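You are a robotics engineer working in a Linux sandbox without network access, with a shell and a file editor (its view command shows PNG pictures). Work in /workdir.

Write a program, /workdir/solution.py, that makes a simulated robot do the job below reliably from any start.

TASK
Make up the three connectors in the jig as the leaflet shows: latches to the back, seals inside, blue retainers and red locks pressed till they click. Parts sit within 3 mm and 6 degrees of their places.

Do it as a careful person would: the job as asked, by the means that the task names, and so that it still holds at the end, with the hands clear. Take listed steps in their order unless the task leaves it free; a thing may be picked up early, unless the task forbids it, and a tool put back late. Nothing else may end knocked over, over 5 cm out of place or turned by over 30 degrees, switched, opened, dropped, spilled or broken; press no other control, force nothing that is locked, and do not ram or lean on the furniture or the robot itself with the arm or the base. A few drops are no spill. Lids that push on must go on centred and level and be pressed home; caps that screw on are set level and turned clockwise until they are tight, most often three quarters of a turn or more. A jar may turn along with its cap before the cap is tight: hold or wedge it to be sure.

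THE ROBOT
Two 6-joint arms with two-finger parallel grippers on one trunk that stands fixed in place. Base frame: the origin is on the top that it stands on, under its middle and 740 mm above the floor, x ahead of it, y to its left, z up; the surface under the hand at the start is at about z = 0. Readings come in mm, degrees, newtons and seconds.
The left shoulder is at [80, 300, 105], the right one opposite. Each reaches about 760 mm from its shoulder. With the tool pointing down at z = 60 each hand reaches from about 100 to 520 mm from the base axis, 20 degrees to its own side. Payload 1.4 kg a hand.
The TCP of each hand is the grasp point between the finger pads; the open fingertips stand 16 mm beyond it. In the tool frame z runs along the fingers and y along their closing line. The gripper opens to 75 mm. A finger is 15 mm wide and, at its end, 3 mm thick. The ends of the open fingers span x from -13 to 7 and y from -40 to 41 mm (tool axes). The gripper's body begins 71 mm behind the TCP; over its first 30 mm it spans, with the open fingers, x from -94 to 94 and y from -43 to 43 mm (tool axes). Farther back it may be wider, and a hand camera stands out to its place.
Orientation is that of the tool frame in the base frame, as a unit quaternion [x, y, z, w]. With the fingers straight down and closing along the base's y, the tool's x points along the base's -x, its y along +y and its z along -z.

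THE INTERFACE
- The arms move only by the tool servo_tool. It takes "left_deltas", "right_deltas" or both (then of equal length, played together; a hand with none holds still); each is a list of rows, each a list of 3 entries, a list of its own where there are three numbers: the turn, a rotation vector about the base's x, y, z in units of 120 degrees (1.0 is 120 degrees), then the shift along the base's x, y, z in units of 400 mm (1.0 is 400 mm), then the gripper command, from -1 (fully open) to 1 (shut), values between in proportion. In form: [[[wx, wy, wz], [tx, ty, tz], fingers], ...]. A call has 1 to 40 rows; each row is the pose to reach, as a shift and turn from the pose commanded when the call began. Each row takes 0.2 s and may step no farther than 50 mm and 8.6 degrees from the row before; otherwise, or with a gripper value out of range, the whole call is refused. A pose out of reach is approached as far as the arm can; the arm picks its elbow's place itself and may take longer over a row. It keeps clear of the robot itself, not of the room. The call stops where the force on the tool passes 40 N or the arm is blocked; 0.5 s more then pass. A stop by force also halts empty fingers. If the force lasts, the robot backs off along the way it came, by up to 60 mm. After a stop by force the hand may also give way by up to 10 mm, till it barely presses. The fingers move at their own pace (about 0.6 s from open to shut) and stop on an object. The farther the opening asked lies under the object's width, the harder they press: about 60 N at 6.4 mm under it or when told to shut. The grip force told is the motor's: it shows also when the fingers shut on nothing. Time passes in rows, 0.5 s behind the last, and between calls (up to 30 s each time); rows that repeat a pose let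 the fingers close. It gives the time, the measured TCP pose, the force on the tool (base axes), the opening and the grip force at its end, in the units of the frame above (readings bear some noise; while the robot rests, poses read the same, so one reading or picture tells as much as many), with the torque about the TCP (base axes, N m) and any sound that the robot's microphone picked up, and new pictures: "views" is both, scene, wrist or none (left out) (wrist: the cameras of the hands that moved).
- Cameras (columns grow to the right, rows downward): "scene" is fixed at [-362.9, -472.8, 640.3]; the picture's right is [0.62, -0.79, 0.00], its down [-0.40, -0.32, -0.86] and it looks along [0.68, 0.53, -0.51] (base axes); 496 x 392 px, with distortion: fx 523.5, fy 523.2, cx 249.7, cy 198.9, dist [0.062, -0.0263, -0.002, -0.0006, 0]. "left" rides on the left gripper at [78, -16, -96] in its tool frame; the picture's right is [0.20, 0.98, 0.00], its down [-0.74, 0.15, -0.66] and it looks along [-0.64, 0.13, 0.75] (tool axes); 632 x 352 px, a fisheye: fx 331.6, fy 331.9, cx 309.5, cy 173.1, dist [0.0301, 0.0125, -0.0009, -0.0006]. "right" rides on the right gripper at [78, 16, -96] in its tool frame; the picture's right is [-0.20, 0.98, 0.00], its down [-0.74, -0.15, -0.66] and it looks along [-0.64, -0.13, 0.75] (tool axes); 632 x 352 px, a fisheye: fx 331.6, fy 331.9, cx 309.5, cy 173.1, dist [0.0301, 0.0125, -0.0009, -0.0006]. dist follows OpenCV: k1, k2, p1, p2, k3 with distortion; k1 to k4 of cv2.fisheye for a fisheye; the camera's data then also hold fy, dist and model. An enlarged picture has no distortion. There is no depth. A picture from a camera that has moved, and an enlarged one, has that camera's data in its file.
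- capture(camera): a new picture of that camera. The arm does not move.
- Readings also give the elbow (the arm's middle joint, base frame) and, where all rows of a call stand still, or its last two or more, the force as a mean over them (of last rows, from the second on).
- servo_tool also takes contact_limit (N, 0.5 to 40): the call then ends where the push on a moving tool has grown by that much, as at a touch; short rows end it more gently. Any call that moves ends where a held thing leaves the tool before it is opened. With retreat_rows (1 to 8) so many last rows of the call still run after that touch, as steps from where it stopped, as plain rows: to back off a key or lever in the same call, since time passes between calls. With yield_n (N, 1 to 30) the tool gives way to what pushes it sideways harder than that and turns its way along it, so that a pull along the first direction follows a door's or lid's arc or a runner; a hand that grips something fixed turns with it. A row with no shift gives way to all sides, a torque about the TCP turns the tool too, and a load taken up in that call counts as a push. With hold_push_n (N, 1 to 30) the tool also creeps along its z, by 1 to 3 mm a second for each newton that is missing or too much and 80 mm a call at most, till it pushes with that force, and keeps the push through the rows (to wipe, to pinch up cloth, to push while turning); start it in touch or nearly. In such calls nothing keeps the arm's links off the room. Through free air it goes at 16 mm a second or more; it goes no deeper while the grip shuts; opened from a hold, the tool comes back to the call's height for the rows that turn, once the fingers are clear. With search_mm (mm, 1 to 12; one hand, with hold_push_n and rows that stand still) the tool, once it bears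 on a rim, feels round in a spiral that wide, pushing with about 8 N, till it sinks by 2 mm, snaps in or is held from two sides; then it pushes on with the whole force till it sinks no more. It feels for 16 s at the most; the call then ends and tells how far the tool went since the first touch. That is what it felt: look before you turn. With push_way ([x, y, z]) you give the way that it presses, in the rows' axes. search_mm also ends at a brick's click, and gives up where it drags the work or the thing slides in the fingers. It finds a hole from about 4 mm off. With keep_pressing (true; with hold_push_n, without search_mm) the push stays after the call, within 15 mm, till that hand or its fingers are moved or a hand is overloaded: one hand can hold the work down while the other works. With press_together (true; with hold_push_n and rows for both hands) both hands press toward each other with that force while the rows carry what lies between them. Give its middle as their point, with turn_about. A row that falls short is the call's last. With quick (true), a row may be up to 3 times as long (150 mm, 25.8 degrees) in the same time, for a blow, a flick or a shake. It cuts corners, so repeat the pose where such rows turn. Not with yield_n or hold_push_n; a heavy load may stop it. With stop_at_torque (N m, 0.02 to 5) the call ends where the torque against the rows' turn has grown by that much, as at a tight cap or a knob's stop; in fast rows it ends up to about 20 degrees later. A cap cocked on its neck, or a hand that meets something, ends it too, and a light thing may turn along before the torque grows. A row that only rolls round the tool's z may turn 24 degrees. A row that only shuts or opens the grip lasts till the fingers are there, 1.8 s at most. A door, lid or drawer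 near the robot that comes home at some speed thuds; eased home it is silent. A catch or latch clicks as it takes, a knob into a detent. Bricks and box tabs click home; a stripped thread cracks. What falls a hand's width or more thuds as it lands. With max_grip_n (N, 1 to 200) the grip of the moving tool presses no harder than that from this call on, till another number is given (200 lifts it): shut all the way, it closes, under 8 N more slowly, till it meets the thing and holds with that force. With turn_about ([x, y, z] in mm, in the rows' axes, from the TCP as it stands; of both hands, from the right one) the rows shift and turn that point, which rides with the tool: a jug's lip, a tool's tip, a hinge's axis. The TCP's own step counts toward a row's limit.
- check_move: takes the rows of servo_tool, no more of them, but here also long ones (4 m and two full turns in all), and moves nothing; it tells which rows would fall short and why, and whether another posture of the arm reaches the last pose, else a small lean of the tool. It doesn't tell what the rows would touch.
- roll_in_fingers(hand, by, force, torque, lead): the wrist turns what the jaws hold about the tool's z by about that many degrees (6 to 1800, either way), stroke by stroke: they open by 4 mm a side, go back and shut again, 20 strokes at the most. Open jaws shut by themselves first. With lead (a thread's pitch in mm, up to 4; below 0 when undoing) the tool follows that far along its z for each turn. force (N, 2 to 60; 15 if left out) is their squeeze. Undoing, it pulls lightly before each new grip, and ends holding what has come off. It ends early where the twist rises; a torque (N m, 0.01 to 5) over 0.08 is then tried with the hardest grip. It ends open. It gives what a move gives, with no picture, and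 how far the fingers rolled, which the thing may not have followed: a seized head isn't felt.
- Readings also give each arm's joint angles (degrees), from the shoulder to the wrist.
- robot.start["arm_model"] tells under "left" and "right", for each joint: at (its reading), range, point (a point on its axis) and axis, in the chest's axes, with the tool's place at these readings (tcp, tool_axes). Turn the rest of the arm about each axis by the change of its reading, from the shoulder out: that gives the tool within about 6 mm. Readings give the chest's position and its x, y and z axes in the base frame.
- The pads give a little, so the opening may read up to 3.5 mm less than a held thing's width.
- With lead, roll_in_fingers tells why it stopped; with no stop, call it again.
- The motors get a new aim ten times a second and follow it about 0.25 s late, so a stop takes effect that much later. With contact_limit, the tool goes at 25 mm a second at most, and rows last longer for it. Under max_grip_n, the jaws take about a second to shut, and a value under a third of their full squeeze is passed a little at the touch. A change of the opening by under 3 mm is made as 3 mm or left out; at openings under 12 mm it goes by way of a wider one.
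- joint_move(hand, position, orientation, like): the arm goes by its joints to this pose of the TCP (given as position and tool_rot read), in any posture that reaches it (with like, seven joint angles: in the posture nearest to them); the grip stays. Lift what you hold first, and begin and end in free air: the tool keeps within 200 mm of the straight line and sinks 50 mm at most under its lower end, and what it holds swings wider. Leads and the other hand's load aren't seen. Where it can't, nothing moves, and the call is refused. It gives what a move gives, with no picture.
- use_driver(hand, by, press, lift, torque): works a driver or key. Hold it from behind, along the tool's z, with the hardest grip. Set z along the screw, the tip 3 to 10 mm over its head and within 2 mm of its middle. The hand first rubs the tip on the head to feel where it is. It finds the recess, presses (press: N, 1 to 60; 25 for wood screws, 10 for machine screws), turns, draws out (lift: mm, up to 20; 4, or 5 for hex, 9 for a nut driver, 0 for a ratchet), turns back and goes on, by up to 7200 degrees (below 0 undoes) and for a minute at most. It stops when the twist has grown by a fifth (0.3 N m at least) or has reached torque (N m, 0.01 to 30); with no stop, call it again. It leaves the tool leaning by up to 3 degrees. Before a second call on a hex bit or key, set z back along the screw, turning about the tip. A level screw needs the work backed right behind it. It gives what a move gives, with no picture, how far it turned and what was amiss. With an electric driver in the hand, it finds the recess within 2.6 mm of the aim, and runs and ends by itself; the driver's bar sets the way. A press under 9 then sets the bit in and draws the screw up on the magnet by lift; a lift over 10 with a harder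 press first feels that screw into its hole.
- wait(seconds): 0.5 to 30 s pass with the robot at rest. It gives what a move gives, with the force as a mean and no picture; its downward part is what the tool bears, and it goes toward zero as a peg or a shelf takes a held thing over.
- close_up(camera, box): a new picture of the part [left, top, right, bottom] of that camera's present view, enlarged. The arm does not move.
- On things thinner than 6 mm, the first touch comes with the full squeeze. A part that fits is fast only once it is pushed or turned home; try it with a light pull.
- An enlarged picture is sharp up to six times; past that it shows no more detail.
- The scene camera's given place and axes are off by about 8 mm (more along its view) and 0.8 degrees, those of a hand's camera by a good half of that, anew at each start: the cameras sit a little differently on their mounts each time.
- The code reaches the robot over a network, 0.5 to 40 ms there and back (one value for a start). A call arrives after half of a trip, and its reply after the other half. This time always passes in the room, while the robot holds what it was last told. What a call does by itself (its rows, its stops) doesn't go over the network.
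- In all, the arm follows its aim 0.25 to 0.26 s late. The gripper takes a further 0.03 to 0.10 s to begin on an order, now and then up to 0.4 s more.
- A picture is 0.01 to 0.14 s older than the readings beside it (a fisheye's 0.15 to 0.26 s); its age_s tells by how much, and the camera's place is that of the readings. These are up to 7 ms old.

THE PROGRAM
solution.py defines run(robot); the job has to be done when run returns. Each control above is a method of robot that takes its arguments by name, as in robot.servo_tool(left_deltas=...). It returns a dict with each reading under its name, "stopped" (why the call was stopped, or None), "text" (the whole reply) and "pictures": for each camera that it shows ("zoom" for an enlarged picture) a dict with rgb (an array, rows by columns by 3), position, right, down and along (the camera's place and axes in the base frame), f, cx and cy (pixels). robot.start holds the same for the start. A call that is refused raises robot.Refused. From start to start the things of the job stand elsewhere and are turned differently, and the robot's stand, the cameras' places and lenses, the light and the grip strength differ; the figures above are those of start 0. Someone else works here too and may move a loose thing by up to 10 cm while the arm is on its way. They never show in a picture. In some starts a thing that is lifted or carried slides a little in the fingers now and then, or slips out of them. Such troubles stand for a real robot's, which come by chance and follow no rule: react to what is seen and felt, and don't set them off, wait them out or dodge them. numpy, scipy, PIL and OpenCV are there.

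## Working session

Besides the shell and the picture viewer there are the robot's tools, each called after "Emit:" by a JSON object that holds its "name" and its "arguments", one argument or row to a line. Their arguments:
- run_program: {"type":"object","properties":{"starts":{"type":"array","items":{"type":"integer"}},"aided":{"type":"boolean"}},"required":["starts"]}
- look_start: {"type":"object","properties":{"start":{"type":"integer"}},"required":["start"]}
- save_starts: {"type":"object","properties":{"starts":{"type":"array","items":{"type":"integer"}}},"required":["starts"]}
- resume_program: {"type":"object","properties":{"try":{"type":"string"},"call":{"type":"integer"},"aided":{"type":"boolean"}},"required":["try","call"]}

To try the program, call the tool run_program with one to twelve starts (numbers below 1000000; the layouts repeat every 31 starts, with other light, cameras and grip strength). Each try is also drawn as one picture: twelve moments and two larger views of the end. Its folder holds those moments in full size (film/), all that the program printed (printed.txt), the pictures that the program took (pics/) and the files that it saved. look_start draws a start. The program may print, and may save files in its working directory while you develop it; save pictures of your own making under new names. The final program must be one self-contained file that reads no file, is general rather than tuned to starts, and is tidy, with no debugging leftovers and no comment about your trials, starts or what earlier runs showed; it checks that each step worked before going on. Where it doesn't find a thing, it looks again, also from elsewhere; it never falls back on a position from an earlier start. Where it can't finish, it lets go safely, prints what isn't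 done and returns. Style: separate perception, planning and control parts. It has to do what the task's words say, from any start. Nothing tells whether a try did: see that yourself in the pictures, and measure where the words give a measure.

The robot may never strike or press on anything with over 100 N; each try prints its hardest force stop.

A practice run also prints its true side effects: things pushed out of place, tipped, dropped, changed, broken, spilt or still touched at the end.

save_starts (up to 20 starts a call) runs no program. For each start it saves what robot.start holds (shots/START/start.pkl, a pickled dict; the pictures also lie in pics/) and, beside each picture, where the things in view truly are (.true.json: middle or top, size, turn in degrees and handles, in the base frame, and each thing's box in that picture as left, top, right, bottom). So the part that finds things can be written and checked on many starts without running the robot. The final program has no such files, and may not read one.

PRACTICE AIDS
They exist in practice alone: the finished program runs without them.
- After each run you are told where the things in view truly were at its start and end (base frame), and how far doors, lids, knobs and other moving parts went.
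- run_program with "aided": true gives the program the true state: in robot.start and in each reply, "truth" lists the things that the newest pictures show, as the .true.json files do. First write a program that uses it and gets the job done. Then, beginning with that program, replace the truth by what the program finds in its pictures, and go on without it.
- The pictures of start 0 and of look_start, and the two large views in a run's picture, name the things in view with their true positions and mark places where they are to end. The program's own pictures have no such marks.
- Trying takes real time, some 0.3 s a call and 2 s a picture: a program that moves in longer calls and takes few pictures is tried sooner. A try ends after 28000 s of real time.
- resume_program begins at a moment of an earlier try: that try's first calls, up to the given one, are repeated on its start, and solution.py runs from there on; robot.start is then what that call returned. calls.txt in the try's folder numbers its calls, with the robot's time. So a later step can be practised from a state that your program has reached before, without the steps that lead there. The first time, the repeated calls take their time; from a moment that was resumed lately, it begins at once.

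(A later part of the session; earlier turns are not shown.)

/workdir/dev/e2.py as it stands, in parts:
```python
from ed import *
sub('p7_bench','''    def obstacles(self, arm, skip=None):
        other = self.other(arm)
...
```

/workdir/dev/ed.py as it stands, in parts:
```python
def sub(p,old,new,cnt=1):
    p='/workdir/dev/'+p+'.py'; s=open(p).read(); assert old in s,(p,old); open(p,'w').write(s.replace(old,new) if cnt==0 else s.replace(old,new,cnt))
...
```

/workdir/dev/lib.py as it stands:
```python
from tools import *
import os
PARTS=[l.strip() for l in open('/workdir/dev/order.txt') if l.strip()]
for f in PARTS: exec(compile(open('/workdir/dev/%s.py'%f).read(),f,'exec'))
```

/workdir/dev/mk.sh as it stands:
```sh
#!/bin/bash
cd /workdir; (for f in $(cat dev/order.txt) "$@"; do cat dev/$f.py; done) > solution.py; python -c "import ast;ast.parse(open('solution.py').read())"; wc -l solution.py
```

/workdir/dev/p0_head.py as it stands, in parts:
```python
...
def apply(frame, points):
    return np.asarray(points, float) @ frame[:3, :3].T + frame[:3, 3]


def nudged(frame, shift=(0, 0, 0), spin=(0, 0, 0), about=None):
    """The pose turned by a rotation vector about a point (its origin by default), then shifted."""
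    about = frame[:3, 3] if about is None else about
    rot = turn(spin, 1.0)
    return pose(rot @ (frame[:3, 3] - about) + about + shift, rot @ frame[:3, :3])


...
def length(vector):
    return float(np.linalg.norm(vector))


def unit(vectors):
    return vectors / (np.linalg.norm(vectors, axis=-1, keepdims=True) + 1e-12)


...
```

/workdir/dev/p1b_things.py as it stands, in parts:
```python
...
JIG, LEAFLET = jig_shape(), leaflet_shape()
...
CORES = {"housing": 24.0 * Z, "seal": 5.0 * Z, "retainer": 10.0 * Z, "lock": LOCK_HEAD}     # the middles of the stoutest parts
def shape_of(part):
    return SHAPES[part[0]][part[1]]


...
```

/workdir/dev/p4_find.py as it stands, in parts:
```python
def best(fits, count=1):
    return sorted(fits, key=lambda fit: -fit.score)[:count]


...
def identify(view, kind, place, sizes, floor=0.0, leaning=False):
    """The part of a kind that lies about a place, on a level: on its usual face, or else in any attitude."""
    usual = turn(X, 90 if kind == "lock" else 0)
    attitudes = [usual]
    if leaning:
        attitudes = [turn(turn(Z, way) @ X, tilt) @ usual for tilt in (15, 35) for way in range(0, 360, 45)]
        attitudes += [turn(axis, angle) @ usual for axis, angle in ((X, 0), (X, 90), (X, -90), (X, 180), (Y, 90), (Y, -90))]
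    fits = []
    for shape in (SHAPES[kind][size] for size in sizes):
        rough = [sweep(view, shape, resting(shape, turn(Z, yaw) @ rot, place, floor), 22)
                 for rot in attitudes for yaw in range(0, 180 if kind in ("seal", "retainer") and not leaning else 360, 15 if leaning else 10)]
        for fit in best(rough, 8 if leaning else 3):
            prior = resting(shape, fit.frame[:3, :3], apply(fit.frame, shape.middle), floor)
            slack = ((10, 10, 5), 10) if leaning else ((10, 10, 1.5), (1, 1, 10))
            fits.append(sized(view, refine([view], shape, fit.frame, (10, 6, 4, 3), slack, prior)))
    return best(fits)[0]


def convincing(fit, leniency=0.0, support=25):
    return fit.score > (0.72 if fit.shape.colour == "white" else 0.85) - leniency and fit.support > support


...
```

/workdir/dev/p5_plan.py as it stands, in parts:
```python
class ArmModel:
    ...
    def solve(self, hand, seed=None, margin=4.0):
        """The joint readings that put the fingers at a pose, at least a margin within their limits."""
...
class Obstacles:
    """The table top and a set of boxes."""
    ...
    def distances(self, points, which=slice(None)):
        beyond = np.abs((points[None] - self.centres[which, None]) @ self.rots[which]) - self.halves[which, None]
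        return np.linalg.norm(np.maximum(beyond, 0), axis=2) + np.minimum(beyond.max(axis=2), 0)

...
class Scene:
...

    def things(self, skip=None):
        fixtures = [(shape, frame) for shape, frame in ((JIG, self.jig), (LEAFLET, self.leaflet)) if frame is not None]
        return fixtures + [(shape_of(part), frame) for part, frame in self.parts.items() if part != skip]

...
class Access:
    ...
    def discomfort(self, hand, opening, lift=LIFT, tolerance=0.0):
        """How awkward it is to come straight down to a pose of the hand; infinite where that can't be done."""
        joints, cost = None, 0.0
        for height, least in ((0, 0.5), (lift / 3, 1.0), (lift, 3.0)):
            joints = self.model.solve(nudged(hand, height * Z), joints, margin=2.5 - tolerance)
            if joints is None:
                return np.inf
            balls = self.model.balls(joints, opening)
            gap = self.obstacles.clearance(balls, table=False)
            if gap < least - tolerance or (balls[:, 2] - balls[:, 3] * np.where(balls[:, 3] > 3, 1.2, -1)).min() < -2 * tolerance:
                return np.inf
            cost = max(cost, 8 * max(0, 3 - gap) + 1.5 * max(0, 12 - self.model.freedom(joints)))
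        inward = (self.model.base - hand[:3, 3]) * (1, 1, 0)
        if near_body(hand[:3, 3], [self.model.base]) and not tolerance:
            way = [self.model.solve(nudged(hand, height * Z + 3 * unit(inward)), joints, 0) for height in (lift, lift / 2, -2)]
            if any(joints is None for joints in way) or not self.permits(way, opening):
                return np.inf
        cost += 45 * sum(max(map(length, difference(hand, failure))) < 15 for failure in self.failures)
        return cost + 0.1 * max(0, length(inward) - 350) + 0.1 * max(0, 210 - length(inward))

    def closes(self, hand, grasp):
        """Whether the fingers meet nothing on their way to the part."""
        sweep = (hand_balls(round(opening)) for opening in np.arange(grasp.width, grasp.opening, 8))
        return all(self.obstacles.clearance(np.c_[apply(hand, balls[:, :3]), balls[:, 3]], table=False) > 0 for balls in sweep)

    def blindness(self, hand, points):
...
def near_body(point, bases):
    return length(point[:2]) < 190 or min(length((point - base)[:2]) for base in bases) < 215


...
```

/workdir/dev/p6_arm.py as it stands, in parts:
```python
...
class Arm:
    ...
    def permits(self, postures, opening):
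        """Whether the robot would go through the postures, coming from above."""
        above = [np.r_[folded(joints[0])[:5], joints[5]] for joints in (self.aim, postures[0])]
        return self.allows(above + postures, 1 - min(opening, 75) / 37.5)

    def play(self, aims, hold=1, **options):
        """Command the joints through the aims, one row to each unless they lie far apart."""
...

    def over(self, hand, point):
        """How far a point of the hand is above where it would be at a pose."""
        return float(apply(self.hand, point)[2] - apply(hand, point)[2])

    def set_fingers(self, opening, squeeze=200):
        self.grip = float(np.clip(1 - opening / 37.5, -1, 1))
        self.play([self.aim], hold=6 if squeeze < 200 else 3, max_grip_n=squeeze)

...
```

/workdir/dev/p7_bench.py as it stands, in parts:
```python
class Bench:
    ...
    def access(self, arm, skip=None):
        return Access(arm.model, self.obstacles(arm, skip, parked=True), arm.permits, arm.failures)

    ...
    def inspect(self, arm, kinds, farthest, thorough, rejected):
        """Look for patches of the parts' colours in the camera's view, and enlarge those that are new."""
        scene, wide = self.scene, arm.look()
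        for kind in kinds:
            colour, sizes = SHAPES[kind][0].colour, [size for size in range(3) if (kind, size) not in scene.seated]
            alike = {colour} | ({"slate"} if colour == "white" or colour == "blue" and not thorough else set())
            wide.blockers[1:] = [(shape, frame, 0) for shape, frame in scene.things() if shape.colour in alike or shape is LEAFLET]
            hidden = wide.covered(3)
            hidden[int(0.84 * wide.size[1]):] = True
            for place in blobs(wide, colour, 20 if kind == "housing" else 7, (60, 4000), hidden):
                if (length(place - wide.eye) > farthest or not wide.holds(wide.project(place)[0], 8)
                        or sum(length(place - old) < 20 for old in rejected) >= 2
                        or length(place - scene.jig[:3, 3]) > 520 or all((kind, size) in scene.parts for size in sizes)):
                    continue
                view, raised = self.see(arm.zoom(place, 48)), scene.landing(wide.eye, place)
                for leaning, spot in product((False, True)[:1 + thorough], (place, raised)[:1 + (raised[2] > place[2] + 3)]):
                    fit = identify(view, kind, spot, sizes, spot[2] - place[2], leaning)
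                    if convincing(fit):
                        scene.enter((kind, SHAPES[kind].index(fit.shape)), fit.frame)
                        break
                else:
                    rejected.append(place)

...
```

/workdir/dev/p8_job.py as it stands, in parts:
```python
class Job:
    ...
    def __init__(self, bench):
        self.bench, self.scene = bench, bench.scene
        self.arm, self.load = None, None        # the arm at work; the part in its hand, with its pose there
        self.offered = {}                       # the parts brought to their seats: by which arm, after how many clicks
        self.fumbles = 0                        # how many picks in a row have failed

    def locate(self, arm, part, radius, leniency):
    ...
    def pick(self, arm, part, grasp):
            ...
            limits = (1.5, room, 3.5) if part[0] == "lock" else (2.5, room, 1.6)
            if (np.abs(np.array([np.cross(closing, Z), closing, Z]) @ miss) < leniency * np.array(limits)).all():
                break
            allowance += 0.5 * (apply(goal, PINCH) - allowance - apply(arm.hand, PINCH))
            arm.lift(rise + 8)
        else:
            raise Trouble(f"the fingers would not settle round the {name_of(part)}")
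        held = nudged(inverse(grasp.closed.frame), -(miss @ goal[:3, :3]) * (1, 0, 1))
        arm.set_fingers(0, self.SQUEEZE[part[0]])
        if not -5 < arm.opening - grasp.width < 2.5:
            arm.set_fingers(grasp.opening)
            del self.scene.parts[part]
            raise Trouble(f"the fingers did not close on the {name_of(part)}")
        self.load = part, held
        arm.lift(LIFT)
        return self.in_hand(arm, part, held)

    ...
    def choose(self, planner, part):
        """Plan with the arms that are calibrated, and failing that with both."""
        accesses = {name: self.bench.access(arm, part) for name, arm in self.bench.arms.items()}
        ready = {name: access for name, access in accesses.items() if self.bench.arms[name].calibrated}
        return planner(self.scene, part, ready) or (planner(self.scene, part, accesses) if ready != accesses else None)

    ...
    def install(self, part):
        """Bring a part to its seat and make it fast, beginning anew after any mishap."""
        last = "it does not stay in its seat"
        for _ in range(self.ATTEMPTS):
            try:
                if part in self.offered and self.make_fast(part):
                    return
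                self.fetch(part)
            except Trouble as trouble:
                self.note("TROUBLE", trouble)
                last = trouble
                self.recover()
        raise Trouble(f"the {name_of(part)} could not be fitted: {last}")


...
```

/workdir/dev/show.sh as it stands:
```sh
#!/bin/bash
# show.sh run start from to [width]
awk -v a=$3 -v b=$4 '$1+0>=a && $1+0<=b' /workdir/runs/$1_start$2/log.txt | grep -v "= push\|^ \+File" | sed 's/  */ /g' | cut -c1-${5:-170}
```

```bash
cd /workdir; cat dev/d_log.py; cat dev/rs.sh; cat dev/d_res.py; cat dev/st.py
```

```text
# ---- dev harness
import time, pickle, traceback, os, functools
np.set_printoptions(precision=2, suppress=True, linewidth=220)
_LOG=open('log.txt','w'); _S=dict(n=0,t=0,depth=0,ov=0,truth={},pics=0)
os.makedirs('ov',exist_ok=True)
def log(*a):
    print('%4d %6.1f'%(_S['n'],_S['t']),' '*_S['depth'],*a,file=_LOG); _LOG.flush()
def _fmt(x):
    if isinstance(x,np.ndarray) and x.shape==(4,4):
        r=x[:3,:3]; return '<%s yaw%.1f z%s>'%(x[:3,3].round(1),heading(r[:,0]),r[:,2])
    if isinstance(x,Fit): return 'Fit(%.2f/%.0f %s)'%(x.score,x.support,_fmt(x.frame))
    if isinstance(x,(tuple,list)): return '('+', '.join(_fmt(y) for y in x[:6])+')'
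    if isinstance(x,(float,np.floating)): return '%.2f'%x
    if isinstance(x,(str,int,np.ndarray,np.integer,bool)) or x is None: return str(x)
    if isinstance(x,Arm): return x.name
    return type(x).__name__
class Proxy:
    def __init__(s,r): s.r=r; s.start=r.start; s.Refused=r.Refused
    def __getattr__(s,name):
        f=getattr(s.r,name)
        def g(**k):
            try: r=f(**k)
            except s.r.Refused as e:
                _S['n']+=1; log('REFUSED',name,e); raise
            _S['n']+=1; _S['t']=r.get('time_s',_S['t']); _S['last']=r
            if r.get('pictures'): _S['pics']+=1
            for t in r.get('truth',[]) or []: _S['truth'][t['name']]=t
            extra=[l for l in r['text'].split('\n') if l and 'allow a turn' not in l and not l.startswith(('left_','right_','time_s','chest','Picture','picture','hardest press','stops so'))]
            if name in('servo_tool','joint_move') and (extra or r['stopped']): log('  !',name,r['stopped'],extra,[k for k in r if not k.startswith(('left_','right_','time_s','chest')) and 'allow a turn' not in k and k not in('text','stopped','pictures','truth')])
            return r
        return g
def _wrap(cls,name,after=None):
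    f=getattr(cls,name)
    @functools.wraps(f)
    def g(self,*a,**k):
        if cls is Arm:
            r=f(self,*a,**k); after(self,name,*a); return r
        if name in('in_hand','sight_seat','find_receiver','locate'):
            r=f(self,*a,**k)
            if name in('in_hand','locate'): log('<',name,_fmt(r),_truth(a[1]),'hand z',a[0].hand[:3,2])
            return r
        log('>',name,*[_fmt(x) for x in a if not isinstance(x,(View,Grasp))]); _S['depth']+=1
        try: r=f(self,*a,**k)
        finally: _S['depth']-=1
        if r is not None and name not in('swing',): log('<',name,_fmt(r))
        if after: after(self,*a)
        return r
    setattr(cls,name,g)
_TN={'housing':'connector housing','seal':'wire seal','retainer':'retainer','lock':'latch lock'}
def _truth(part):
    t=_S['truth'].get(SIZES[part[1]]+' '+_TN[part[0]]); return None if t is None else (t['centre'],t.get('yaw'),t.get('tilt'))
def _tr(self,arm,part,*a): log('   truth',_truth(part),_truth(('housing',part[1])) if part[0]!='housing' else '')
def _name(shape):
    return next((k+str(i) for k,v in dict(SHAPES,capped=CAPPED).items() for i,s in enumerate(v) if s is shape),'jig')
def _ov(view,fit,tag):
    im=view.rgb[:,:,::-1].astype(np.uint8).copy(); o=Outline(view,fit.shape,fit.frame,9.0)
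    for p,r in zip(o.pixels,o.rim): cv2.circle(im,tuple(np.round(p*8).astype(int)),9,(255,0,255) if r else (0,255,255),-1,cv2.LINE_AA,3)
    _S['ov']+=1; cv2.putText(im,'%d c%d %s %s %.2f'%(_S['ov'],_S['n'],tag,_name(fit.shape),fit.score),(3,22),0,0.7,(0,255,255),2)
    cv2.imwrite('ov/%03d.jpg'%_S['ov'],im,[cv2.IMWRITE_JPEG_QUALITY,80]); log('  ov%d'%_S['ov'],tag,_name(fit.shape),_fmt(fit))
def _wrapf(name):
    f=globals()[name]
    def g(view,*a,**k):
        r=f(view,*a,**k); _ov(view,r,name); return r
    globals()[name]=g
for _n in ('track','identify'): _wrapf(_n)
for _n in [n for n in vars(Job) if callable(getattr(Job,n)) and n not in('__init__','note')]: _wrap(Job,_n,_tr if _n in('gap_to_seat','pick') else None)
for _n in ('prepare','calibrate','survey','find_fingers'): _wrap(Bench,_n)
def _armstate(self,name,hand=None,*a):
    r=self.reply; n=self.name
    log('  =',name,*( [x.round(2) for x in difference(self.hand,hand)] if isinstance(hand,np.ndarray) else []),'P',apply(self.hand,PINCH).round(1),'F',r.get(n+'_mean force',r[n+'_ft_force']),'w',self.opening,r[n+'_finger_force'])
for _n in ('settle','push','slide','descend','set_fingers','lift'): _wrap(Arm,_n,_armstate)
Job.note=lambda self,*a: log('#',*[_fmt(x) if not isinstance(x,Exception) else str(x) for x in a])
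def _snapshot(job):
    b=job.bench; st=dict(n=_S['n'],scene={k:v for k,v in vars(b.scene).items()},arms={n:{k:v for k,v in vars(a).items() if k not in('robot','reply','lens','model','chain')} for n,a in b.arms.items()},
        models={n:{k:v for k,v in vars(a.model).items() if k!='chain'} for n,a in b.arms.items()},start=_S['start'])
    pickle.dump(st,open('state_%d.pkl'%_S['n'],'wb')); log('STATE',_S['n'])
_install=Job.install
def _inst(self,part):
    _snapshot(self); return _install(self,part)
Job.install=_inst
_run=run
if 'RESUME' in globals():
    def _run(robot):
        st=pickle.load(open(RESUME[0],'rb')); _S['now']=robot.start; robot.start=_S['start']=st['start']; _S['n']=st['n']
        bench=Bench(robot); vars(bench.scene).update(st['scene'])
        for n,a in bench.arms.items():
            vars(a).update(st['arms'][n]); vars(a.model).update(st['models'][n])
        job=Job(bench)
        if 'experiment' in globals(): return experiment(job)
        for part in [p for p in STEPS if p not in bench.scene.seated][:RESUME[1]]: job.install(part)
def run(robot):
    t=time.time(); c=time.process_time(); _S['start']=robot.start
    try: _run(Proxy(robot))
    except Exception: log(traceback.format_exc()); print(traceback.format_exc().strip().split('\n')[-1][:150])
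    import resource; log('END real %.0f cpu %.0f pics %d rss %d'%(time.time()-t,time.process_time()-c,_S['pics'],resource.getrusage(0).ru_maxrss/1024))
#!/bin/bash
# rs.sh run_folder call count
echo "RESUME=('/workdir/runs/$1/state_$2.pkl',$3)" > /workdir/dev/d_res.py; /workdir/dev/mk.sh d_res d_log
RESUME=('/workdir/runs/028_start18/state_201.pkl',1)
from lib import *
class FakeRobot:
    class Refused(Exception): pass
    def __init__(s,start): s.start=start
def load(f):
    st=pickle.load(open(f,'rb')); bench=Bench(FakeRobot(st['start'])); vars(bench.scene).update(st['scene'])
    for n,a in bench.arms.items():
        vars(a).update(st['arms'][n]); vars(a.model).update(st['models'][n]); a.permits=lambda *x:True
    return bench
```

```bash
cd /workdir; dev/show.sh 033 36 820 960 230 | head -70; sed -n 855,912p runs/033_start36/calls.txt | cut -c1-200
```

```text
 820 1089.1 ov217 track capped1 Fit(0.86/162 <[274. 154.5 13.2] yaw-90.0 z[ 0. -0. 1.]>)
 820 1089.1 # gap 0.95 44.16
 820 1089.1 < measure_gap -0.64
 820 1089.1 < gap_to_seat -0.64
 820 1089.1 truth ([293.0, 155.0, 50.0], 90.0, 0) ([282.0, 155.0, 31.0], -90.0, 0)
 820 1089.1 < make_fast True
 820 1089.1 STATE 820
 820 1089.1 > install (lock, 0)
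 820 1089.1 > fetch (lock, 0)
 820 1089.1 > survey ((lock, 0))
 820 1089.1 > choose function (lock, 0)
 822 1089.1 > choose function (lock, 0)
 857 1089.1 < choose (left, [[ 0.16 0.98 0.06]
 857 1089.1 # plan None (left, [[ 0.16 0.98 0.06]
 857 1089.1 > drag left (lock, 0) [[ 0.16 0.98 0.06]
 857 1089.1 > come_over left (lock, 0) <[143.9 231.9 25.1] yaw80.0 z[ 0.06 0.34 -0.94]> 74.00
 858 1096.1 = set_fingers P [293.1 154.8 102.5] F [0.26, 0.22, -1.59] w 74.5 0.1
 861 1100.3 ov218 track lock0 Fit(0.98/57 <[126.5 238.4 5.8] yaw-93.2 z[-1. 0.06 -0. ]>)
 861 1100.3 < locate <[126.5 238.4 5.8] yaw-93.2 z[-1. 0.06 -0. ]> ([113.0, 240.0, 5.0], -93.0, 90) hand z [ 0.06 0.33 -0.94]
 861 1100.3 < come_over <[126.5 238.4 5.8] yaw-93.2 z[-1. 0.06 -0. ]>
 862 1101.2 ! servo_tool None ["left hand out of reach, approached as far as the arm can: row 1 (row 1: the arm would meet the robot's body; short by 5.0 mm and 1.0 degrees)"] ['left hand out of reach, approached as far as the arm
 862 1101.2 # TROUBLE the left arm was stopped: out of reach
 862 1101.2 > recover
 862 1101.2 > clear_hand left 0
 863 1102.7 = lift P [144.5 238.3 69.6] F [-0.3, 0.4, -1.8] w 74.5 0.0
 864 1104.2 = set_fingers P [144.6 238. 69.7] F [0.07, 0.47, -2.35] w 50.4 0.1
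 864 1104.2 > fetch (lock, 0)
 864 1104.2 > survey ((lock, 0))
 864 1104.2 > choose function (lock, 0)
 866 1104.2 > choose function (lock, 0)
 900 1104.2 < choose (left, [[-0.14 0.98 -0.1 ]
 900 1104.2 # plan None (left, [[-0.14 0.98 -0.1 ]
 900 1104.2 > drag left (lock, 0) [[-0.14 0.98 -0.1 ]
 900 1104.2 > come_over left (lock, 0) <[144.7 240.4 25.3] yaw100.0 z[-0.1 0.56 -0.82]> 74.00
 901 1110.6 = set_fingers P [144.4 237.3 70.2] F [0.59, 1.46, -1.8] w 74.5 0.0
 905 1113.3 ov219 track lock0 Fit(0.97/22 <[126.1 238.7 5.7] yaw-93.0 z[-1. 0.05 -0. ]>)
 905 1113.3 < locate <[126.1 238.7 5.7] yaw-93.0 z[-1. 0.05 -0. ]> ([113.0, 240.0, 5.0], -93.0, 90) hand z [-0.1 0.57 -0.82]
 905 1113.3 < come_over <[126.1 238.7 5.7] yaw-93.0 z[-1. 0.05 -0. ]>
 909 1122.5 ! servo_tool None ["left hand out of reach, approached as far as the arm can: row 7 (row 7: the arm would meet the robot's body; short by 3.0 mm and 1.0 degrees)"] ['left hand out of reach, approached as far as the arm
 909 1122.5 # TROUBLE the left arm was stopped: out of reach
 909 1122.5 > recover
 909 1122.5 > clear_hand left 0
 910 1123.2 ! servo_tool None ["left hand out of reach, approached as far as the arm can: row 1 (row 1: the arm would meet the robot's body; short by 10.0 mm and 2.0 degrees)"] ['left hand out of reach, approached as far as the ar
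 910 1123.2 # TROUBLE in recover the left arm was stopped: out of reach
 910 1123.2 > clear_hand left 0.30
 911 1124.8 = lift P [144.7 240.3 48.6] F [-1.1, 0.1, -1.5] w 74.5 0.1
 912 1126.5 = set_fingers P [144.9 239.6 48.7] F [-1.02, -0.07, -2.06] w 50.4 0.0
 912 1126.5 > fetch (lock, 0)
 912 1126.5 > survey ((lock, 0))
 912 1126.5 > choose function (lock, 0)
 912 1126.5 > choose function (lock, 0)
 944 1126.5 < choose (left, [[-0.14 0.98 -0.1 ]
 944 1126.5 # plan None (left, [[-0.14 0.98 -0.1 ]
 944 1126.5 > drag left (lock, 0) [[-0.14 0.98 -0.1 ]
 944 1126.5 > come_over left (lock, 0) <[144.3 240.6 25.2] yaw100.0 z[-0.1 0.56 -0.82]> 74.00
 945 1132.5 = set_fingers P [145.3 239.3 49. ] F [0.19, -1.39, -1.78] w 74.5 0.2
 949 1134.6 ov220 track lock0 Fit(0.98/34 <[126.1 239. 5.6] yaw-93.4 z[-1. 0.06 -0. ]>)
 949 1134.6 < locate <[126.1 239. 5.6] yaw-93.4 z[-1. 0.06 -0. ]> ([113.0, 240.0, 5.0], -93.0, 90) hand z [-0.09 0.56 -0.82]
 949 1134.6 < come_over <[126.1 239. 5.6] yaw-93.4 z[-1. 0.06 -0. ]>
 953 1144.2 = settle [1.85 1.29 3.07] [ 0.35 0.44 -0.25] P [144.8 249.7 27.6] F [4.3, 0.1, 5.1] w 74.2 0.0
 954 1145.0 ! servo_tool None ["left hand out of reach, approached as far as the arm can: row 1 (row 1: the arm would meet the robot's body; short by 3.0 mm and 0.0 degrees)"] ['left hand out of reach, approached as far as the arm
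 954 1145.0 # TROUBLE the left arm was stopped: out of reach
 954 1145.0 > recover
 954 1145.0 > clear_hand left 0
 955 1145.7 ! servo_tool None ["left hand out of reach, approached as far as the arm can: row 1 (row 1: the arm would meet the robot's body; short by 4.0 mm and 1.0 degrees)"] ['left hand out of reach, approached as far as the arm
 955 1145.7 # TROUBLE in recover the left arm was stopped: out of reach
 955 1145.7 > clear_hand left 0.30
 956 1147.2 = lift P [144.7 239.4 48.6] F [-0.1, -0.5, -2.1] w 74.5 0.0
 957 1148.7 = set_fingers P [144.4 239.2 48.6] F [-0.2, 0.31, -1.7] w 50.4 0.0
 957 1148.7 > fetch (lock, 0)
855 1094.4 s check_move
856 1094.5 s check_move
857 1094.6 s check_move
858 1096.1 s servo_tool
859 1096.1 s check_move
860 1100.3 s servo_tool
861 1100.3 s close_up
862 1101.2 s servo_tool
863 1102.7 s servo_tool
864 1104.2 s servo_tool
865 1104.7 s check_move
866 1105.8 s check_move
867 1108.3 s check_move
868 1108.3 s check_move
869 1108.3 s check_move
870 1108.3 s check_move
871 1108.4 s check_move
872 1108.4 s check_move
873 1108.4 s check_move
874 1108.4 s check_move
875 1108.4 s check_move
876 1108.5 s check_move
877 1108.5 s check_move
878 1108.5 s check_move
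879 1108.5 s check_move
880 1108.5 s check_move
881 1108.5 s check_move
882 1108.6 s check_move
883 1108.6 s check_move
884 1108.6 s check_move
885 1108.6 s check_move
886 1108.7 s check_move
887 1108.7 s check_move
888 1108.7 s check_move
889 1108.7 s check_move
890 1108.7 s check_move
891 1108.8 s check_move
892 1108.8 s check_move
893 1108.8 s check_move
894 1108.8 s check_move
895 1109.0 s check_move
896 1109.0 s check_move
897 1109.0 s check_move
898 1109.0 s check_move
899 1109.0 s check_move
900 1109.1 s check_move
901 1110.6 s servo_tool
902 1111.3 s joint_move
903 1111.3 s check_move
904 1113.3 s servo_tool
905 1113.3 s close_up
906 1116.0 s servo_tool
907 1118.3 s servo_tool
908 1120.6 s servo_tool
909 1122.5 s servo_tool
910 1123.2 s servo_tool
911 1124.8 s servo_tool
912 1126.5 s servo_tool
```

```bash
cd /workdir; cat dev/p1b_things.py; dev/show.sh 033 39 548 1100 200 | grep -v "identify.*Fit(0\.[0-6]" | head -80
```

```text
SIZES = ("small", "medium", "large")
NESTS = (-75.0, 0.0, 85.0)
PLATE_TOP, PLATE_FRONT, PLATE_BACK, NEST_RIM = 12.0, -44.9, 34.3, 13.0
HOUSING_FLOOR, HOUSING_RIM, LATCH_Y = 20.0, 36.0, 18.0
PLUG, TONGUE = 5.5, 12.9
LOCK_HEAD = np.array([0, 0, TONGUE + 7.55])


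def hole_pattern(size):
    return 2 + 2 * size, ((14 + 10 * size) / (2 + 2 * size), 6.6)


def housing_shape(size, capped=False):
    """The origin is under the foot; x runs along the housing and y toward its latch. Capped, it wears its retainer."""
    shape, wide, slot = Shape("white"), 26.0 + 10 * size, 8.8 + 2.2 * size
    shape.loft([(wide - 5.4, 14.2, 0), (wide - 3.6, 16, 0.9), (wide - 3.6, 16, 12.5)])
    shape.socket(0, (wide, 22), (wide - 6, 16), 12.5, HOUSING_FLOOR, HOUSING_RIM, 1.0)
    shape.socket(LATCH_Y, (slot + 6.4, 14), (slot, 4), 12.5, HOUSING_FLOOR, HOUSING_RIM, 1.0, skip=((1, -1),))
    shape.holes(*hole_pattern(size), 1.8, HOUSING_RIM + 9 if capped else HOUSING_FLOOR + 0.1)
    if capped:
        shape.box((0, 0, HOUSING_RIM + 4.5), (wide, 22, 9), 1.5, outline=False)
    return shape.finish()


def seal_shape(size):
    shape, wide = Shape("orange"), 19.3 + 10 * size
    shape.loft([(wide - 2.2, 13, 0), (wide, 15.2, 1), (wide, 15.2, 9), (wide - 2, 13.2, 10.1)])
    shape.holes(*hole_pattern(size), 1.13, 10.1)
    return shape.finish()


def retainer_shape(size):
    shape, wide = Shape("blue"), 26.0 + 10 * size
    shape.box((0, 0, PLUG + 4.5), (wide, 22, 9), 1.5)
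    shape.loft([(wide - 8.4, 13.6, 0), (wide - 6.8, 15.2, 0.8), (wide - 6.8, 15.2, PLUG)])
    shape.holes(*hole_pattern(size), 1.8, PLUG + 9)
    return shape.finish()


def lock_shape(size):
    """The origin is at the end of the tongue; z runs toward the head."""
    shape, tongue = Shape("red"), 8.2 + 2.2 * size
    shape.box(LOCK_HEAD, (tongue + 6, 9.1, 15.1), 1.3)
    shape.box((0, 0, TONGUE / 2), (tongue, 3.5, TONGUE), 0.7, skip=((2, 1),))
    return shape.finish()


def jig_shape():
    """The origin is on the plate in the middle nest; x runs toward the large nest and y to the back."""
    shape = Shape("slate")
    for size, x in enumerate(NESTS):
        shape.socket(0, (34.7 + 10 * size, 34.6), (22.85 + 10 * size, 16.85), 0, 0, NEST_RIM, 1.0, x=x)
        shape.slab((x - 5, -17.3, NEST_RIM), (x + 5, -12.3, NEST_RIM + 4))
    shape.box((4.75, -5.3, -PLATE_TOP / 2), (259.5, 79.2, PLATE_TOP), 0.3, skip=((2, -1),), weight=0.5, outline=False)
    ears = [(5, 0, 306, 24, 4), (-137, 0, 9, 9, 8), (147, 0, 9, 9, 8)]
    rack = [(94.5, 84.6, 148, 31.5, 4)] + [(45 + 50 * size, 84.6, 21.8 + 2.2 * size, 14.7, 18) for size in range(3)]
    for x, y, width, depth, height in ears + rack:
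        shape.slab((x - width / 2, y - depth / 2, -PLATE_TOP), (x + width / 2, y + depth / 2, height - PLATE_TOP))
    shape.finish().middle = np.array([5.0, 0.0, 5.0])
    return shape


def leaflet_shape():
    """A board that leans back. The origin is under the middle of its lower edge; z runs up its face."""
    shape = Shape("white")
    for x, z in product(np.arange(-210, 210, 70), np.arange(0, 306, 51)):
        shape.slab((x, 0, z), (x + 70, 6, z + 51))
    return shape.finish()


def fingers_shape(opening):
    """Both fingers in the hand's frame, with the edges of their ends."""
    shape = Shape("dark")
    sections = ((15.2, -4.5, 2.5), (2, -16.5, 4.9), (-11, -25, 7.1), (-36, -42, 18.5), (-62, -80, 29.0))
    for side in (-1, 1):
        def at(x, y, z):
            return np.array([x, side * (opening / 2 + y), z])
        for pair in zip(sections, sections[1:]):
            shape.solid([at(x, y, z) for z, far, thick in pair for x in (far, 6.9) for y in (0.1, thick)])
        shape.edge(at(7, 2.85, 14.6), at(7, 7.3, -11), X, side * Y)
        shape.edge(at(7, 2.2, 15.8), at(7, 1.3, 15.9), X, Z, weight=10.0)
        shape.edge(at(-6.3, 0, 14), at(-16.5, 0, 2), -side * Y, unit(Z * 0.85 - X), weight=0.3)
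    return shape.finish()


SHAPES = {kind: [build(size) for size in range(3)] for kind, build in
          (("housing", housing_shape), ("seal", seal_shape), ("retainer", retainer_shape), ("lock", lock_shape))}
CAPPED = [housing_shape(size, capped=True) for size in range(3)]
JIG, LEAFLET = jig_shape(), leaflet_shape()
LEAFLET_LEAN = 30.0
ROBOT_STAND = np.array([[(-58, -48, 0), (38, 48, 95)], [(-185, -30, 440), (-115, 30, 750)]]
                       + [[(-0.4 * z - 15, -26, z), (-0.4 * z + 60, 26, z + 60)] for z in range(90, 440, 60)], float)
ARM_FOOT = np.array([[(-40, -28, 0), (40, 28, 140)], [(-28, -40, 0), (28, 40, 140)], [(-37, -101, 0), (37, 101, 10)]], float)
LIFT = 42.0     # how high over a part the hand comes to look at it
DEPTHS = {"housing": NEST_RIM - 0.5, "seal": HOUSING_RIM - HOUSING_FLOOR, "retainer": PLUG, "lock": TONGUE}      # of the seats
CORES = {"housing": 24.0 * Z, "seal": 5.0 * Z, "retainer": 10.0 * Z, "lock": LOCK_HEAD}     # the middles of the stoutest parts


def shape_of(part):
    return SHAPES[part[0]][part[1]]


def name_of(part):
    return f"{SIZES[part[1]]} {part[0]}"


def seat_in_receiver(part):
    """Where a part belongs in the jig's frame (a housing) or in its housing's frame."""
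    return pose({"housing": (NESTS[part[1]], 0, 0.5), "seal": (0, 0, HOUSING_FLOOR), "retainer": (0, 0, HOUSING_RIM - PLUG),
                 "lock": (0, LATCH_Y, HOUSING_RIM - TONGUE)}[part[0]])
 548 650.2 ov147 track housing1 Fit(0.80/86 <[273.6 154.3 12.8] yaw-89.7 z[-0.01 -0. 1. ]>)
 548 650.2 # gap 1.00 121.20
 548 650.2 < measure_gap 0.49
 548 650.2 < gap_to_seat 0.49
 548 650.2 truth ([275.0, 155.0, 50.0], -89.0, 0) ([282.0, 155.0, 31.0], -90.0, 0)
 548 650.2 < make_fast True
 548 650.2 STATE 548
 548 650.2 > install (retainer, 0)
 548 650.2 > fetch (retainer, 0)
 551 650.2 ov152 identify retainer0 Fit(1.00/13 <[272.9 144.7 0. ] yaw90.0 z[ 0. -0. 1.]>)
 551 650.2 ov153 identify retainer0 Fit(1.00/21 <[275.3 149.1 38.9] yaw90.9 z[ 0. -0. 1.]>)
 551 650.2 ov154 identify retainer0 Fit(0.94/4 <[297.3 145.4 3.6] yaw178.2 z[-0.18 0.17 0.97]>)
 551 650.2 ov155 identify retainer0 Fit(0.88/59 <[273.3 149.3 43.9] yaw91.0 z[ 0.01 -0.01 1. ]>)
 551 650.2 > survey ((retainer, 0))
 551 650.2 > choose function (retainer, 0)
 551 650.2 > choose function (retainer, 0)
 551 650.2 # plan None None
 551 650.2 # TROUBLE there is no way to fetch the small retainer
 551 650.2 > recover
 551 650.2 > clear_hand left 0
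 552 670.1 = set_fingers P [274.7 153.4 91.6] F [0.52, 0.24, -1.67] w 49.9 0.1
 552 670.1 > fetch (retainer, 0)
 554 670.1 ov157 identify retainer0 Fit(1.00/14 <[283.8 49.6 27.4] yaw90.9 z[ 0. -0. 1.]>)
 554 670.1 ov158 identify retainer0 Fit(1.00/6 <[285.7 30.3 7.6] yaw-12.0 z[0.4 0.4 0.83]>)
 554 670.1 ov159 identify retainer0 Fit(1.00/13 <[280.2 51.5 31.6] yaw86.2 z[0.18 0.12 0.98]>)
 556 670.1 ov165 identify retainer0 Fit(1.00/17 <[277.8 151.1 37. ] yaw90.9 z[0. 0. 1.]>)
 556 670.1 ov167 identify retainer0 Fit(1.00/8 <[274.6 156.4 40.3] yaw86.8 z[0.18 0.13 0.98]>)
 559 670.1 > survey ((retainer, 0))
 639 745.9 ov188 identify retainer0 Fit(0.97/25 <[360.7 111.6 -0.4] yaw179.5 z[0.02 0. 1. ]>)
 639 745.9 ov190 identify retainer0 Fit(0.95/27 <[356.7 111. -1.1] yaw177.8 z[0.23 0.01 0.97]>)
 639 745.9 > choose function (retainer, 0)
 639 745.9 > choose function (retainer, 0)
 639 745.9 # plan None None
 639 745.9 # TROUBLE there is no way to fetch the small retainer
 639 745.9 > recover
 639 745.9 > clear_hand left 0
 640 771.3 = set_fingers P [ 41.1 125.4 140.8] F [-0.58, -0.9, 0.47] w 49.9 0.0
 640 771.3 > fetch (retainer, 0)
 641 771.3 > survey ((retainer, 0))
 722 816.5 ov203 identify retainer0 Fit(0.96/21 <[361.5 112. -0.4] yaw-0.1 z[0.02 0. 1. ]>)
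 722 816.5 ov204 identify retainer0 Fit(0.72/80 <[350.1 112. 5.9] yaw179.0 z[-0.02 0. 1. ]>)
 722 816.5 ov205 identify retainer0 Fit(0.97/27 <[361.8 112.8 11.6] yaw70.0 z[-1. -0.02 -0. ]>)
 722 816.5 > choose function (retainer, 0)
 722 816.5 > choose function (retainer, 0)
 722 816.5 < choose (left, [[-0.94 -0.34 0. ]
 722 816.5 # plan None (left, [[-0.94 -0.34 0. ]
 722 816.5 > drag left (retainer, 0) [[-0.94 -0.34 0. ]
 722 816.5 > come_over left (retainer, 0) <[353.2 113. 40.1] yaw-160.0 z[ 0. 0. -1.]> 30
 723 846.6 = set_fingers P [ 40.3 123.7 140.2] F [0.11, 0.51, -0.56] w 30.1 0.1
 726 850.2 ov206 track retainer0 Fit(0.30/78 <[359.8 108.8 11.8] yaw36.1 z[-1. -0.03 -0.03]>)
 726 850.2 ov207 track retainer0 Fit(0.32/64 <[360.2 109.2 12.2] yaw37.9 z[-1. -0.03 -0.08]>)
 726 850.2 # TROUBLE the small retainer is no longer where it was
 726 850.2 > recover
 726 850.2 > clear_hand left 0
 727 852.3 = lift P [351.8 114.8 96.8] F [-2.4, 0.6, -3.0] w 30.1 0.0
 728 854.3 = set_fingers P [351.9 114.2 96.9] F [2.41, -1.31, 1.37] w 49.9 0.0
 728 854.3 > fetch (retainer, 0)
 731 854.3 > survey ((retainer, 0))
 810 909.0 ov221 identify retainer0 Fit(0.86/6 <[273.8 148.5 25.1] yaw0.1 z[-0.22 0. 0.98]>)
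 811 909.0 ov222 identify retainer0 Fit(0.94/15 <[359.8 112.3 0.3] yaw0.4 z[0. 0. 1.]>)
 811 909.0 ov223 identify retainer0 Fit(0.91/30 <[360.8 111.5 -0.4] yaw-1.6 z[0.01 0.03 1. ]>)
 811 909.0 > choose function (retainer, 0)
 811 909.0 < choose (left, Grasp, None)
 811 909.0 # plan (left, <[361. 111.6 22.6] yaw88.4 z[-0.01 -0.03 -1. ]>, 39.10, None) None
 811 909.0 > pick left (retainer, 0)
 811 909.0 > come_over left (retainer, 0) <[361. 111.6 22.6] yaw88.4 z[-0.01 -0.03 -1. ]> 39.10
 812 923.0 = set_fingers P [ 42.2 125.9 140.2] F [-0.68, -0.86, 0.44] w 39.0 0.0
 815 927.0 ov224 track retainer0 Fit(0.55/74 <[357.1 124.3 -1.2] yaw0.6 z[0.01 0.03 1. ]>)
 815 927.0 ov225 track retainer0 Fit(0.44/49 <[356.8 122.6 -3.3] yaw0.4 z[0.04 0.03 1. ]>)
 815 927.0 # TROUBLE the small retainer is no longer where it was
 815 927.0 > recover
 815 927.0 > clear_hand left 0
 816 929.1 = lift P [360.9 111.4 79.1] F [-0.8, -0.6, -2.9] w 39.0 0.1
 817 930.4 = set_fingers P [361.2 111.4 79.2] F [1.13, -1.64, -1.63] w 49.9 0.1
 817 930.4 > fetch (retainer, 0)
 821 930.4 > survey ((retainer, 0))
 903 993.6 ov256 identify retainer0 Fit(0.95/16 <[359.1 111.9 0.3] yaw-0.5 z[0. 0. 1.]>)
 903 993.6 ov257 identify retainer0 Fit(0.97/28 <[357.4 111.3 -2.3] yaw178.0 z[0.23 0.01 0.97]>)
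 903 993.6 > choose function (retainer, 0)
 903 993.6 > choose function (retainer, 0)
```

```bash
cd /workdir; for s in "13 320 350" "42 430 462" "36 425 456" "18 750 785"; do set -- $s; echo == $1; dev/show.sh 033 $1 $2 $3 190 | grep -A16 "> pick" | grep -v "come_over\|ov[0-9]" | cut -c1-170| head -16; done
```

```text
== 13
 337 428.4 > pick left (seal, 1)
 338 430.4 = set_fingers P [293.1 68.8 102.1] F [2.45, -1.1, -0.68] w 43.5 0.0
 341 432.8 < locate <[121.6 98.7 1.3] yaw105.0 z[0.01 0. 1. ]> ([124.0, 100.0, 5.0], -75.0, 0) hand z [-0.01 -0.01 -1. ]
 342 435.4 = settle [-0.23 -0.41 -0.69] [-0.02 0.29 -0.1 ] P [121.8 98.4 19.8] F [0.9, 0.8, 1.4] w 43.5 0.1
 343 436.9 = descend [-0.72 -0.19 -0.64] [-0.01 0.28 -0.1 ] P [121.4 98.6 9.4] F [-0.3, 0.0, 1.4] w 43.5 0.1
 344 436.9 < locate <[122.2 98.2 1.1] yaw105.0 z[0.01 0. 1. ]> ([124.0, 100.0, 5.0], -75.0, 0) hand z [-0.01 -0. -1. ]
 345 440.1 = set_fingers P [121.7 100. 8.2] F [1.27, -0.43, 1.85] w 28.1 12.8
 346 442.2 = lift P [121.6 99.9 48.3] F [0.6, 0.2, -3.0] w 28.1 12.0
 347 442.2 < in_hand <[-0.8 0. 19.6] yaw89.6 z[ 0.07 0.01 -1. ]> ([123.0, 102.0, 45.0], -74.0, 4) hand z [-0.01 0.01 -1. ]
 347 442.2 < pick <[-0.8 0. 19.6] yaw89.6 z[ 0.07 0.01 -1. ]>
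 347 442.2 truth ([123.0, 102.0, 45.0], -74.0, 4) ([282.0, 155.0, 31.0], -90.0, 0)
 347 442.2 > insert left (seal, 1) <[-0.8 0. 19.6] yaw89.6 z[ 0.07 0.01 -1. ]>
== 42
 430 547.4 > pick left (seal, 1)
 431 549.6 = set_fingers P [293. 120.8 100.7] F [0.27, 0.0, -2.27] w 43.0 0.2
 434 551.6 < locate <[220.9 202.7 -0.6] yaw93.8 z[ 0.01 -0. 1. ]> ([221.0, 201.0, 5.0], 94.0, 0) hand z [ 0.18 0.01 -0.98]
 435 554.2 = settle [ 0.59 0.48 -0.42] [-0.16 0.1 -0.12] P [216.9 202.9 18.1] F [0.7, 0.9, 1.2] w 43.0 0.0
 436 555.8 = descend [ 0.48 -0.69 0.67] [-0.18 0.12 -0. ] P [216.8 201.7 6.5] F [0.3, -0.5, 2.1] w 43.0 0.1
 437 555.8 < locate <[220.4 201.6 -0.4] yaw93.5 z[ 0.01 -0. 1. ]> ([221.0, 201.0, 5.0], 94.0, 0) hand z [ 0.16 0.01 -0.99]
 438 559.2 = set_fingers P [216.7 201.3 5.6] F [1.02, -0.04, 3.16] w 28.0 12.6
 439 561.3 = lift P [216.2 201.1 46.8] F [0.7, 1.1, -3.0] w 28.0 12.5
 440 561.3 < in_hand <[-2.7 0.2 19.6] yaw90.5 z[-0.17 -0. -0.98]> ([220.0, 201.0, 46.0], 94.0, 0) hand z [ 0.16 0.01 -0.99]
 440 561.3 < pick <[-2.7 0.2 19.6] yaw90.5 z[-0.17 -0. -0.98]>
 440 561.3 truth ([220.0, 201.0, 46.0], 94.0, 0) ([282.0, 205.0, 31.0], -90.0, 0)
 440 561.3 > set_down left (seal, 1) <[-2.7 0.2 19.6] yaw90.5 z[-0.17 -0. -0.98]> <[172.8 96.5 0. ] yaw93.6 z[ 0. -0. 1.]>
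--
 446 569.4 > pick left (seal, 1)
 447 570.8 = set_fingers P [168.4 93.2 42.8] F [1.44, 0.7, -2.82] w 43.0 0.2
 450 572.4 < locate <[172.8 95.7 0.7] yaw94.0 z[0.01 0. 1. ]> ([175.0, 95.0, 5.0], 94.0, 0) hand z [-0. 0. -1.]
== 36
 441 595.7 > pick left (seal, 1)
 442 597.1 = set_fingers P [326.9 372.8 42.7] F [1.46, -0.05, -1.73] w 42.8 0.2
 446 604.8 < locate <[323.1 376.4 -1.6] yaw-159.3 z[ 0.01 -0. 1. ]> ([324.0, 375.0, 5.0], 20.0, 0) hand z [-0.01 0. -1. ]
 449 612.5 = settle [-0.23 -0.09 -1.16] [-0.01 0. 0.17] P [322.8 376.8 16.5] F [0.0, 1.5, 2.0] w 42.8 0.0
 450 614.0 = descend [ 0.62 -0.07 -1.2 ] [0.05 0.1 0.17] P [323.6 376.8 6. ] F [-0.8, -0.5, 1.7] w 42.8 0.0
 451 614.0 < locate <[323.8 376. -1. ] yaw-159.5 z[ 0.01 -0. 1. ]> ([324.0, 375.0, 5.0], 20.0, 0) hand z [-0.01 0. -1. ]
 452 617.2 = set_fingers P [322.9 377.1 3.3] F [-0.15, 0.45, 0.87] w 28.1 11.8
 453 619.3 = lift P [320.8 376.1 43.1] F [0.3, 0.4, -1.4] w 28.1 12.3
 454 619.3 < in_hand <[ 0.6 0.3 17.9] yaw91.1 z[-0.01 0. -1. ]> ([321.0, 375.0, 45.0], 20.0, 1) hand z [-0.02 0.01 -1. ]
 454 619.3 < pick <[ 0.6 0.3 17.9] yaw91.1 z[-0.01 0. -1. ]>
 454 619.3 truth ([321.0, 375.0, 45.0], 20.0, 1) ([282.0, 155.0, 31.0], -90.0, 0)
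 454 619.3 > insert left (seal, 1) <[ 0.6 0.3 17.9] yaw91.1 z[-0.01 0. -1. ]>
== 18
 773 649.6 > pick left (seal, 0)
 774 651.9 = set_fingers P [274. 253.4 90.3] F [-0.39, 0.42, -2.09] w 33.0 0.1
 777 656.3 < locate <[ 93.2 451.1 2.5] yaw19.1 z[ 0.01 -0.01 1. ]> ([95.0, 447.0, 5.0], 19.0, 0) hand z [-0.01 0.02 -1. ]
 778 658.9 = settle [-0.71 -0.33 0.39] [ 0.06 -0.08 0.1 ] P [ 92.5 451.2 22.1] F [-1.4, 0.8, 1.8] w 33.0 0.0
 779 660.5 = descend [-0.01 -0.59 -0.06] [ 0.05 -0.09 0.01] P [ 93.2 450.9 11.1] F [-0.7, -0.2, 2.7] w 33.0 0.0
 780 660.5 < locate <[ 93.6 451.1 2.5] yaw18.4 z[ 0.01 -0.02 1. ]> ([95.0, 447.0, 5.0], 19.0, 0) hand z [-0.01 0.02 -1. ]
 781 663.7 = set_fingers P [ 93.3 449.7 9.1] F [-1.24, 0.69, 0.86] w 18.2 13.0
 782 665.6 = lift P [ 93.8 448. 50.7] F [-1.1, 1.1, -2.1] w 18.2 13.8
 783 665.6 < in_hand <[-1.3 0.2 19.2] yaw-90.0 z[ 0.01 0. -1. ]> ([94.0, 446.0, 47.0], 19.0, 1) hand z [-0.02 0.01 -1. ]
 783 665.6 < pick <[-1.3 0.2 19.2] yaw-90.0 z[ 0.01 0. -1. ]>
 783 665.6 truth ([94.0, 446.0, 47.0], 19.0, 1) ([282.0, 330.0, 31.0], -90.0, 0)
 783 665.6 > insert left (seal, 0) <[-1.3 0.2 19.2] yaw-90.0 z[ 0.01 0. -1. ]>
```

```bash
cd /workdir/dev; cat > e1.py <<'EOF'
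from ed import *
sub('p5_plan','''        if near_body(hand[:3, 3], [self.model.base]) and not tolerance:
            way = [self.model.solve(nudged(hand, height * Z + 3 * unit(inward)), joints, 0) for height in (lift, lift / 2, -2)]
            if any(joints is None for joints in way) or not self.permits(way, opening):
                return np.inf
        cost += 45 * sum(max(map(length, difference(hand, failure))) < 15 for failure in self.failures)
        return cost + 0.1 * max(0, length(inward) - 350) + 0.1 * max(0, 210 - length(inward))
''','''        if near_body(hand[:3, 3], [self.model.base]) and not tolerance:
            if not self.permitted(nudged(hand, 3 * unit(inward)), joints, opening, lift):
                return np.inf
            cost += 60 * (not self.permitted(nudged(hand, 9 * unit(inward)), joints, opening, lift))
        for shift, spin in (difference(hand, failure) for failure in self.failures):
            cost += 15 * (length(shift) < 40) + 30 * (max(length(shift), length(spin)) < 15)
        return cost + 0.1 * max(0, length(inward) - 350) + 0.1 * max(0, 210 - length(inward))

    def permitted(self, hand, seed, opening, lift):
        way = [self.model.solve(nudged(hand, height * Z), seed, 0) for height in (lift, lift / 2, -2)]
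        return all(joints is not None for joints in way) and self.permits(way, opening)
''')
sub('p5_plan','''    def things(self, skip=None):''','''    def has_room(self, kind, frame):
        """Whether a loose part can lie at a pose, given the jig and what is seated in it."""
        solids = [(JIG.blocks, self.jig)] + [(shape_of(part).blocks, self.parts[part]) for part in self.seated]
        return Obstacles(solids, ()).distances(apply(frame, CORES[kind])[None]).min() > 1.5

    def things(self, skip=None):''')
sub('p7_bench','''                    if convincing(fit):''','''                    if convincing(fit) and scene.has_room(kind, fit.frame):''')
sub('p4_find','''slack, prior)))
    return best(fits)[0]''','''slack, prior)))
    return best([fit for fit in fits if convincing(fit)] or fits)[0]''')
sub('p8_job','''        self.fumbles = 0                        # how many picks in a row have failed
''','''        self.fumbles, self.mishaps = 0, 0       # picks that failed in a row; all that went wrong with the present part
''')
sub('p8_job','''        """Plan with the arms that are calibrated, and failing that with both."""
        accesses = {name: self.bench.access(arm, part) for name, arm in self.bench.arms.items()}
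        ready = {name: access for name, access in accesses.items() if self.bench.arms[name].calibrated}
''','''        """Plan with the arms that are calibrated; failing that, or after several mishaps, with both."""
        accesses = {name: self.bench.access(arm, part) for name, arm in self.bench.arms.items()}
        ready = {name: access for name, access in accesses.items() if self.bench.arms[name].calibrated or self.mishaps > 2}
''')
sub('p8_job','''        last = "it does not stay in its seat"
''','''        last, self.mishaps = "it does not stay in its seat", 0
        for arm in self.bench.arms.values():
            arm.failures.clear()
''')
sub('p8_job','''                last = trouble
''','''                last, self.mishaps = trouble, self.mishaps + 1
''')
sub('p8_job','''        arm.set_fingers(0, self.SQUEEZE[part[0]])
        if not -5''','''        arm.relax()
        arm.set_fingers(0, self.SQUEEZE[part[0]])
        if not -5''')
sub('p6_arm','''    def over(self, hand, point):''','''    def relax(self):
        """Aim at where the joints are, so that they stay there when something jolts them."""
        self.play([self.joints], hold=0)

    def over(self, hand, point):''')
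EOF
python e1.py; cd ..; sed -i "s/for _n in ('settle','push','slide','descend','set_fingers','lift')/for _n in ('settle','push','slide','descend','set_fingers','lift','relax')/" dev/d_log.py; dev/rs.sh 033_start36 820 1; cat dev/ed.py; cat dev/p1_shape.py | sed -n 1,113p | grep -n "blocks" 
```

```text
2195 solution.py
def sub(p,old,new,cnt=1):
    p='/workdir/dev/'+p+'.py'; s=open(p).read(); assert old in s,(p,old); open(p,'w').write(s.replace(old,new) if cnt==0 else s.replace(old,new,cnt))
def between(p,a,b,new):
    p='/workdir/dev/'+p+'.py'; s=open(p).read(); i=s.index(a); j=s.index(b,i) if b else len(s); open(p,'w').write(s[:i]+new+s[j:])
def append(p,new):
    open('/workdir/dev/'+p+'.py','a').write(new)
84:        self.blocks = np.array([(corners.min(axis=0), corners.max(axis=0)) for corners in self.corners])
```

Emit:
{"name": "resume_program", "arguments": {
  "try": "033_start36",
  "call": 820,
  "aided": true
}}

```text
start 36: the program ran to its end; ended at 1709 s after 1778 calls; force stops 0; side effects: none; picture: runs/034_start36/film.png
truly, at the start (base frame, mm): small connector housing middle [353.0, 304.0, 18.0], turned -38.0 degrees; small wire seal middle [238.0, 306.0, 5.0], turned -28.0 degrees; medium connector housing middle [271.0, 450.0, 18.0], turned 48.0 degrees; medium wire seal middle [378.0, -60.0, 5.0], turned -9.0 degrees; large connector housing middle [162.0, 155.0, 18.0], turned 169.0 degrees; large wire seal middle [139.0, 311.0, 5.0], turned -112.0 degrees; small retainer middle [200.0, -176.0, 7.0], turned 37.0 degrees; small latch lock middle [113.0, 240.0, 5.0], turned -93.0 degrees; medium retainer middle [279.0, -130.0, 7.0], turned -164.0 degrees; medium latch lock middle [209.0, 32.0, 5.0], turned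 -140.0 degrees; large retainer middle [373.0, 145.0, 7.0], turned 3.0 degrees; large latch lock middle [384.0, -19.0, 5.0], turned 26.0 degrees; brake hub middle [308.0, -375.0, 9.0], turned -180.0 degrees; yellow wire reel middle [315.0, -458.0, 23.0], turned 180.0 degrees; blue wire reel middle [226.0, -375.0, 23.0], turned -180.0 degrees; leaflet middle [557.0, 137.0, 133.0], turned -95.0 degrees
truly, at the end (base frame, mm): small connector housing middle [286.0, 234.0, 36.0], turned -87.0 degrees; small wire seal middle [281.0, 237.0, 44.0], turned -87.0 degrees; medium connector housing middle [282.0, 155.0, 31.0], turned -90.0 degrees; medium wire seal middle [275.0, 156.0, 38.0], turned -90.0 degrees; large connector housing middle [286.0, 62.0, 42.0], turned -96.0 degrees; small retainer middle [284.0, 240.0, 56.0], turned 93.0 degrees; small latch lock middle [112.0, 218.0, 5.0], turned -94.0 degrees; large retainer middle [282.0, 52.0, 60.0], turned 84.0 degrees; large latch lock middle [300.0, 52.0, 56.0], turned 84.0 degrees
<run_path>.Trouble: the small lock could not be fitted: the right arm was stopped: out of reach
```

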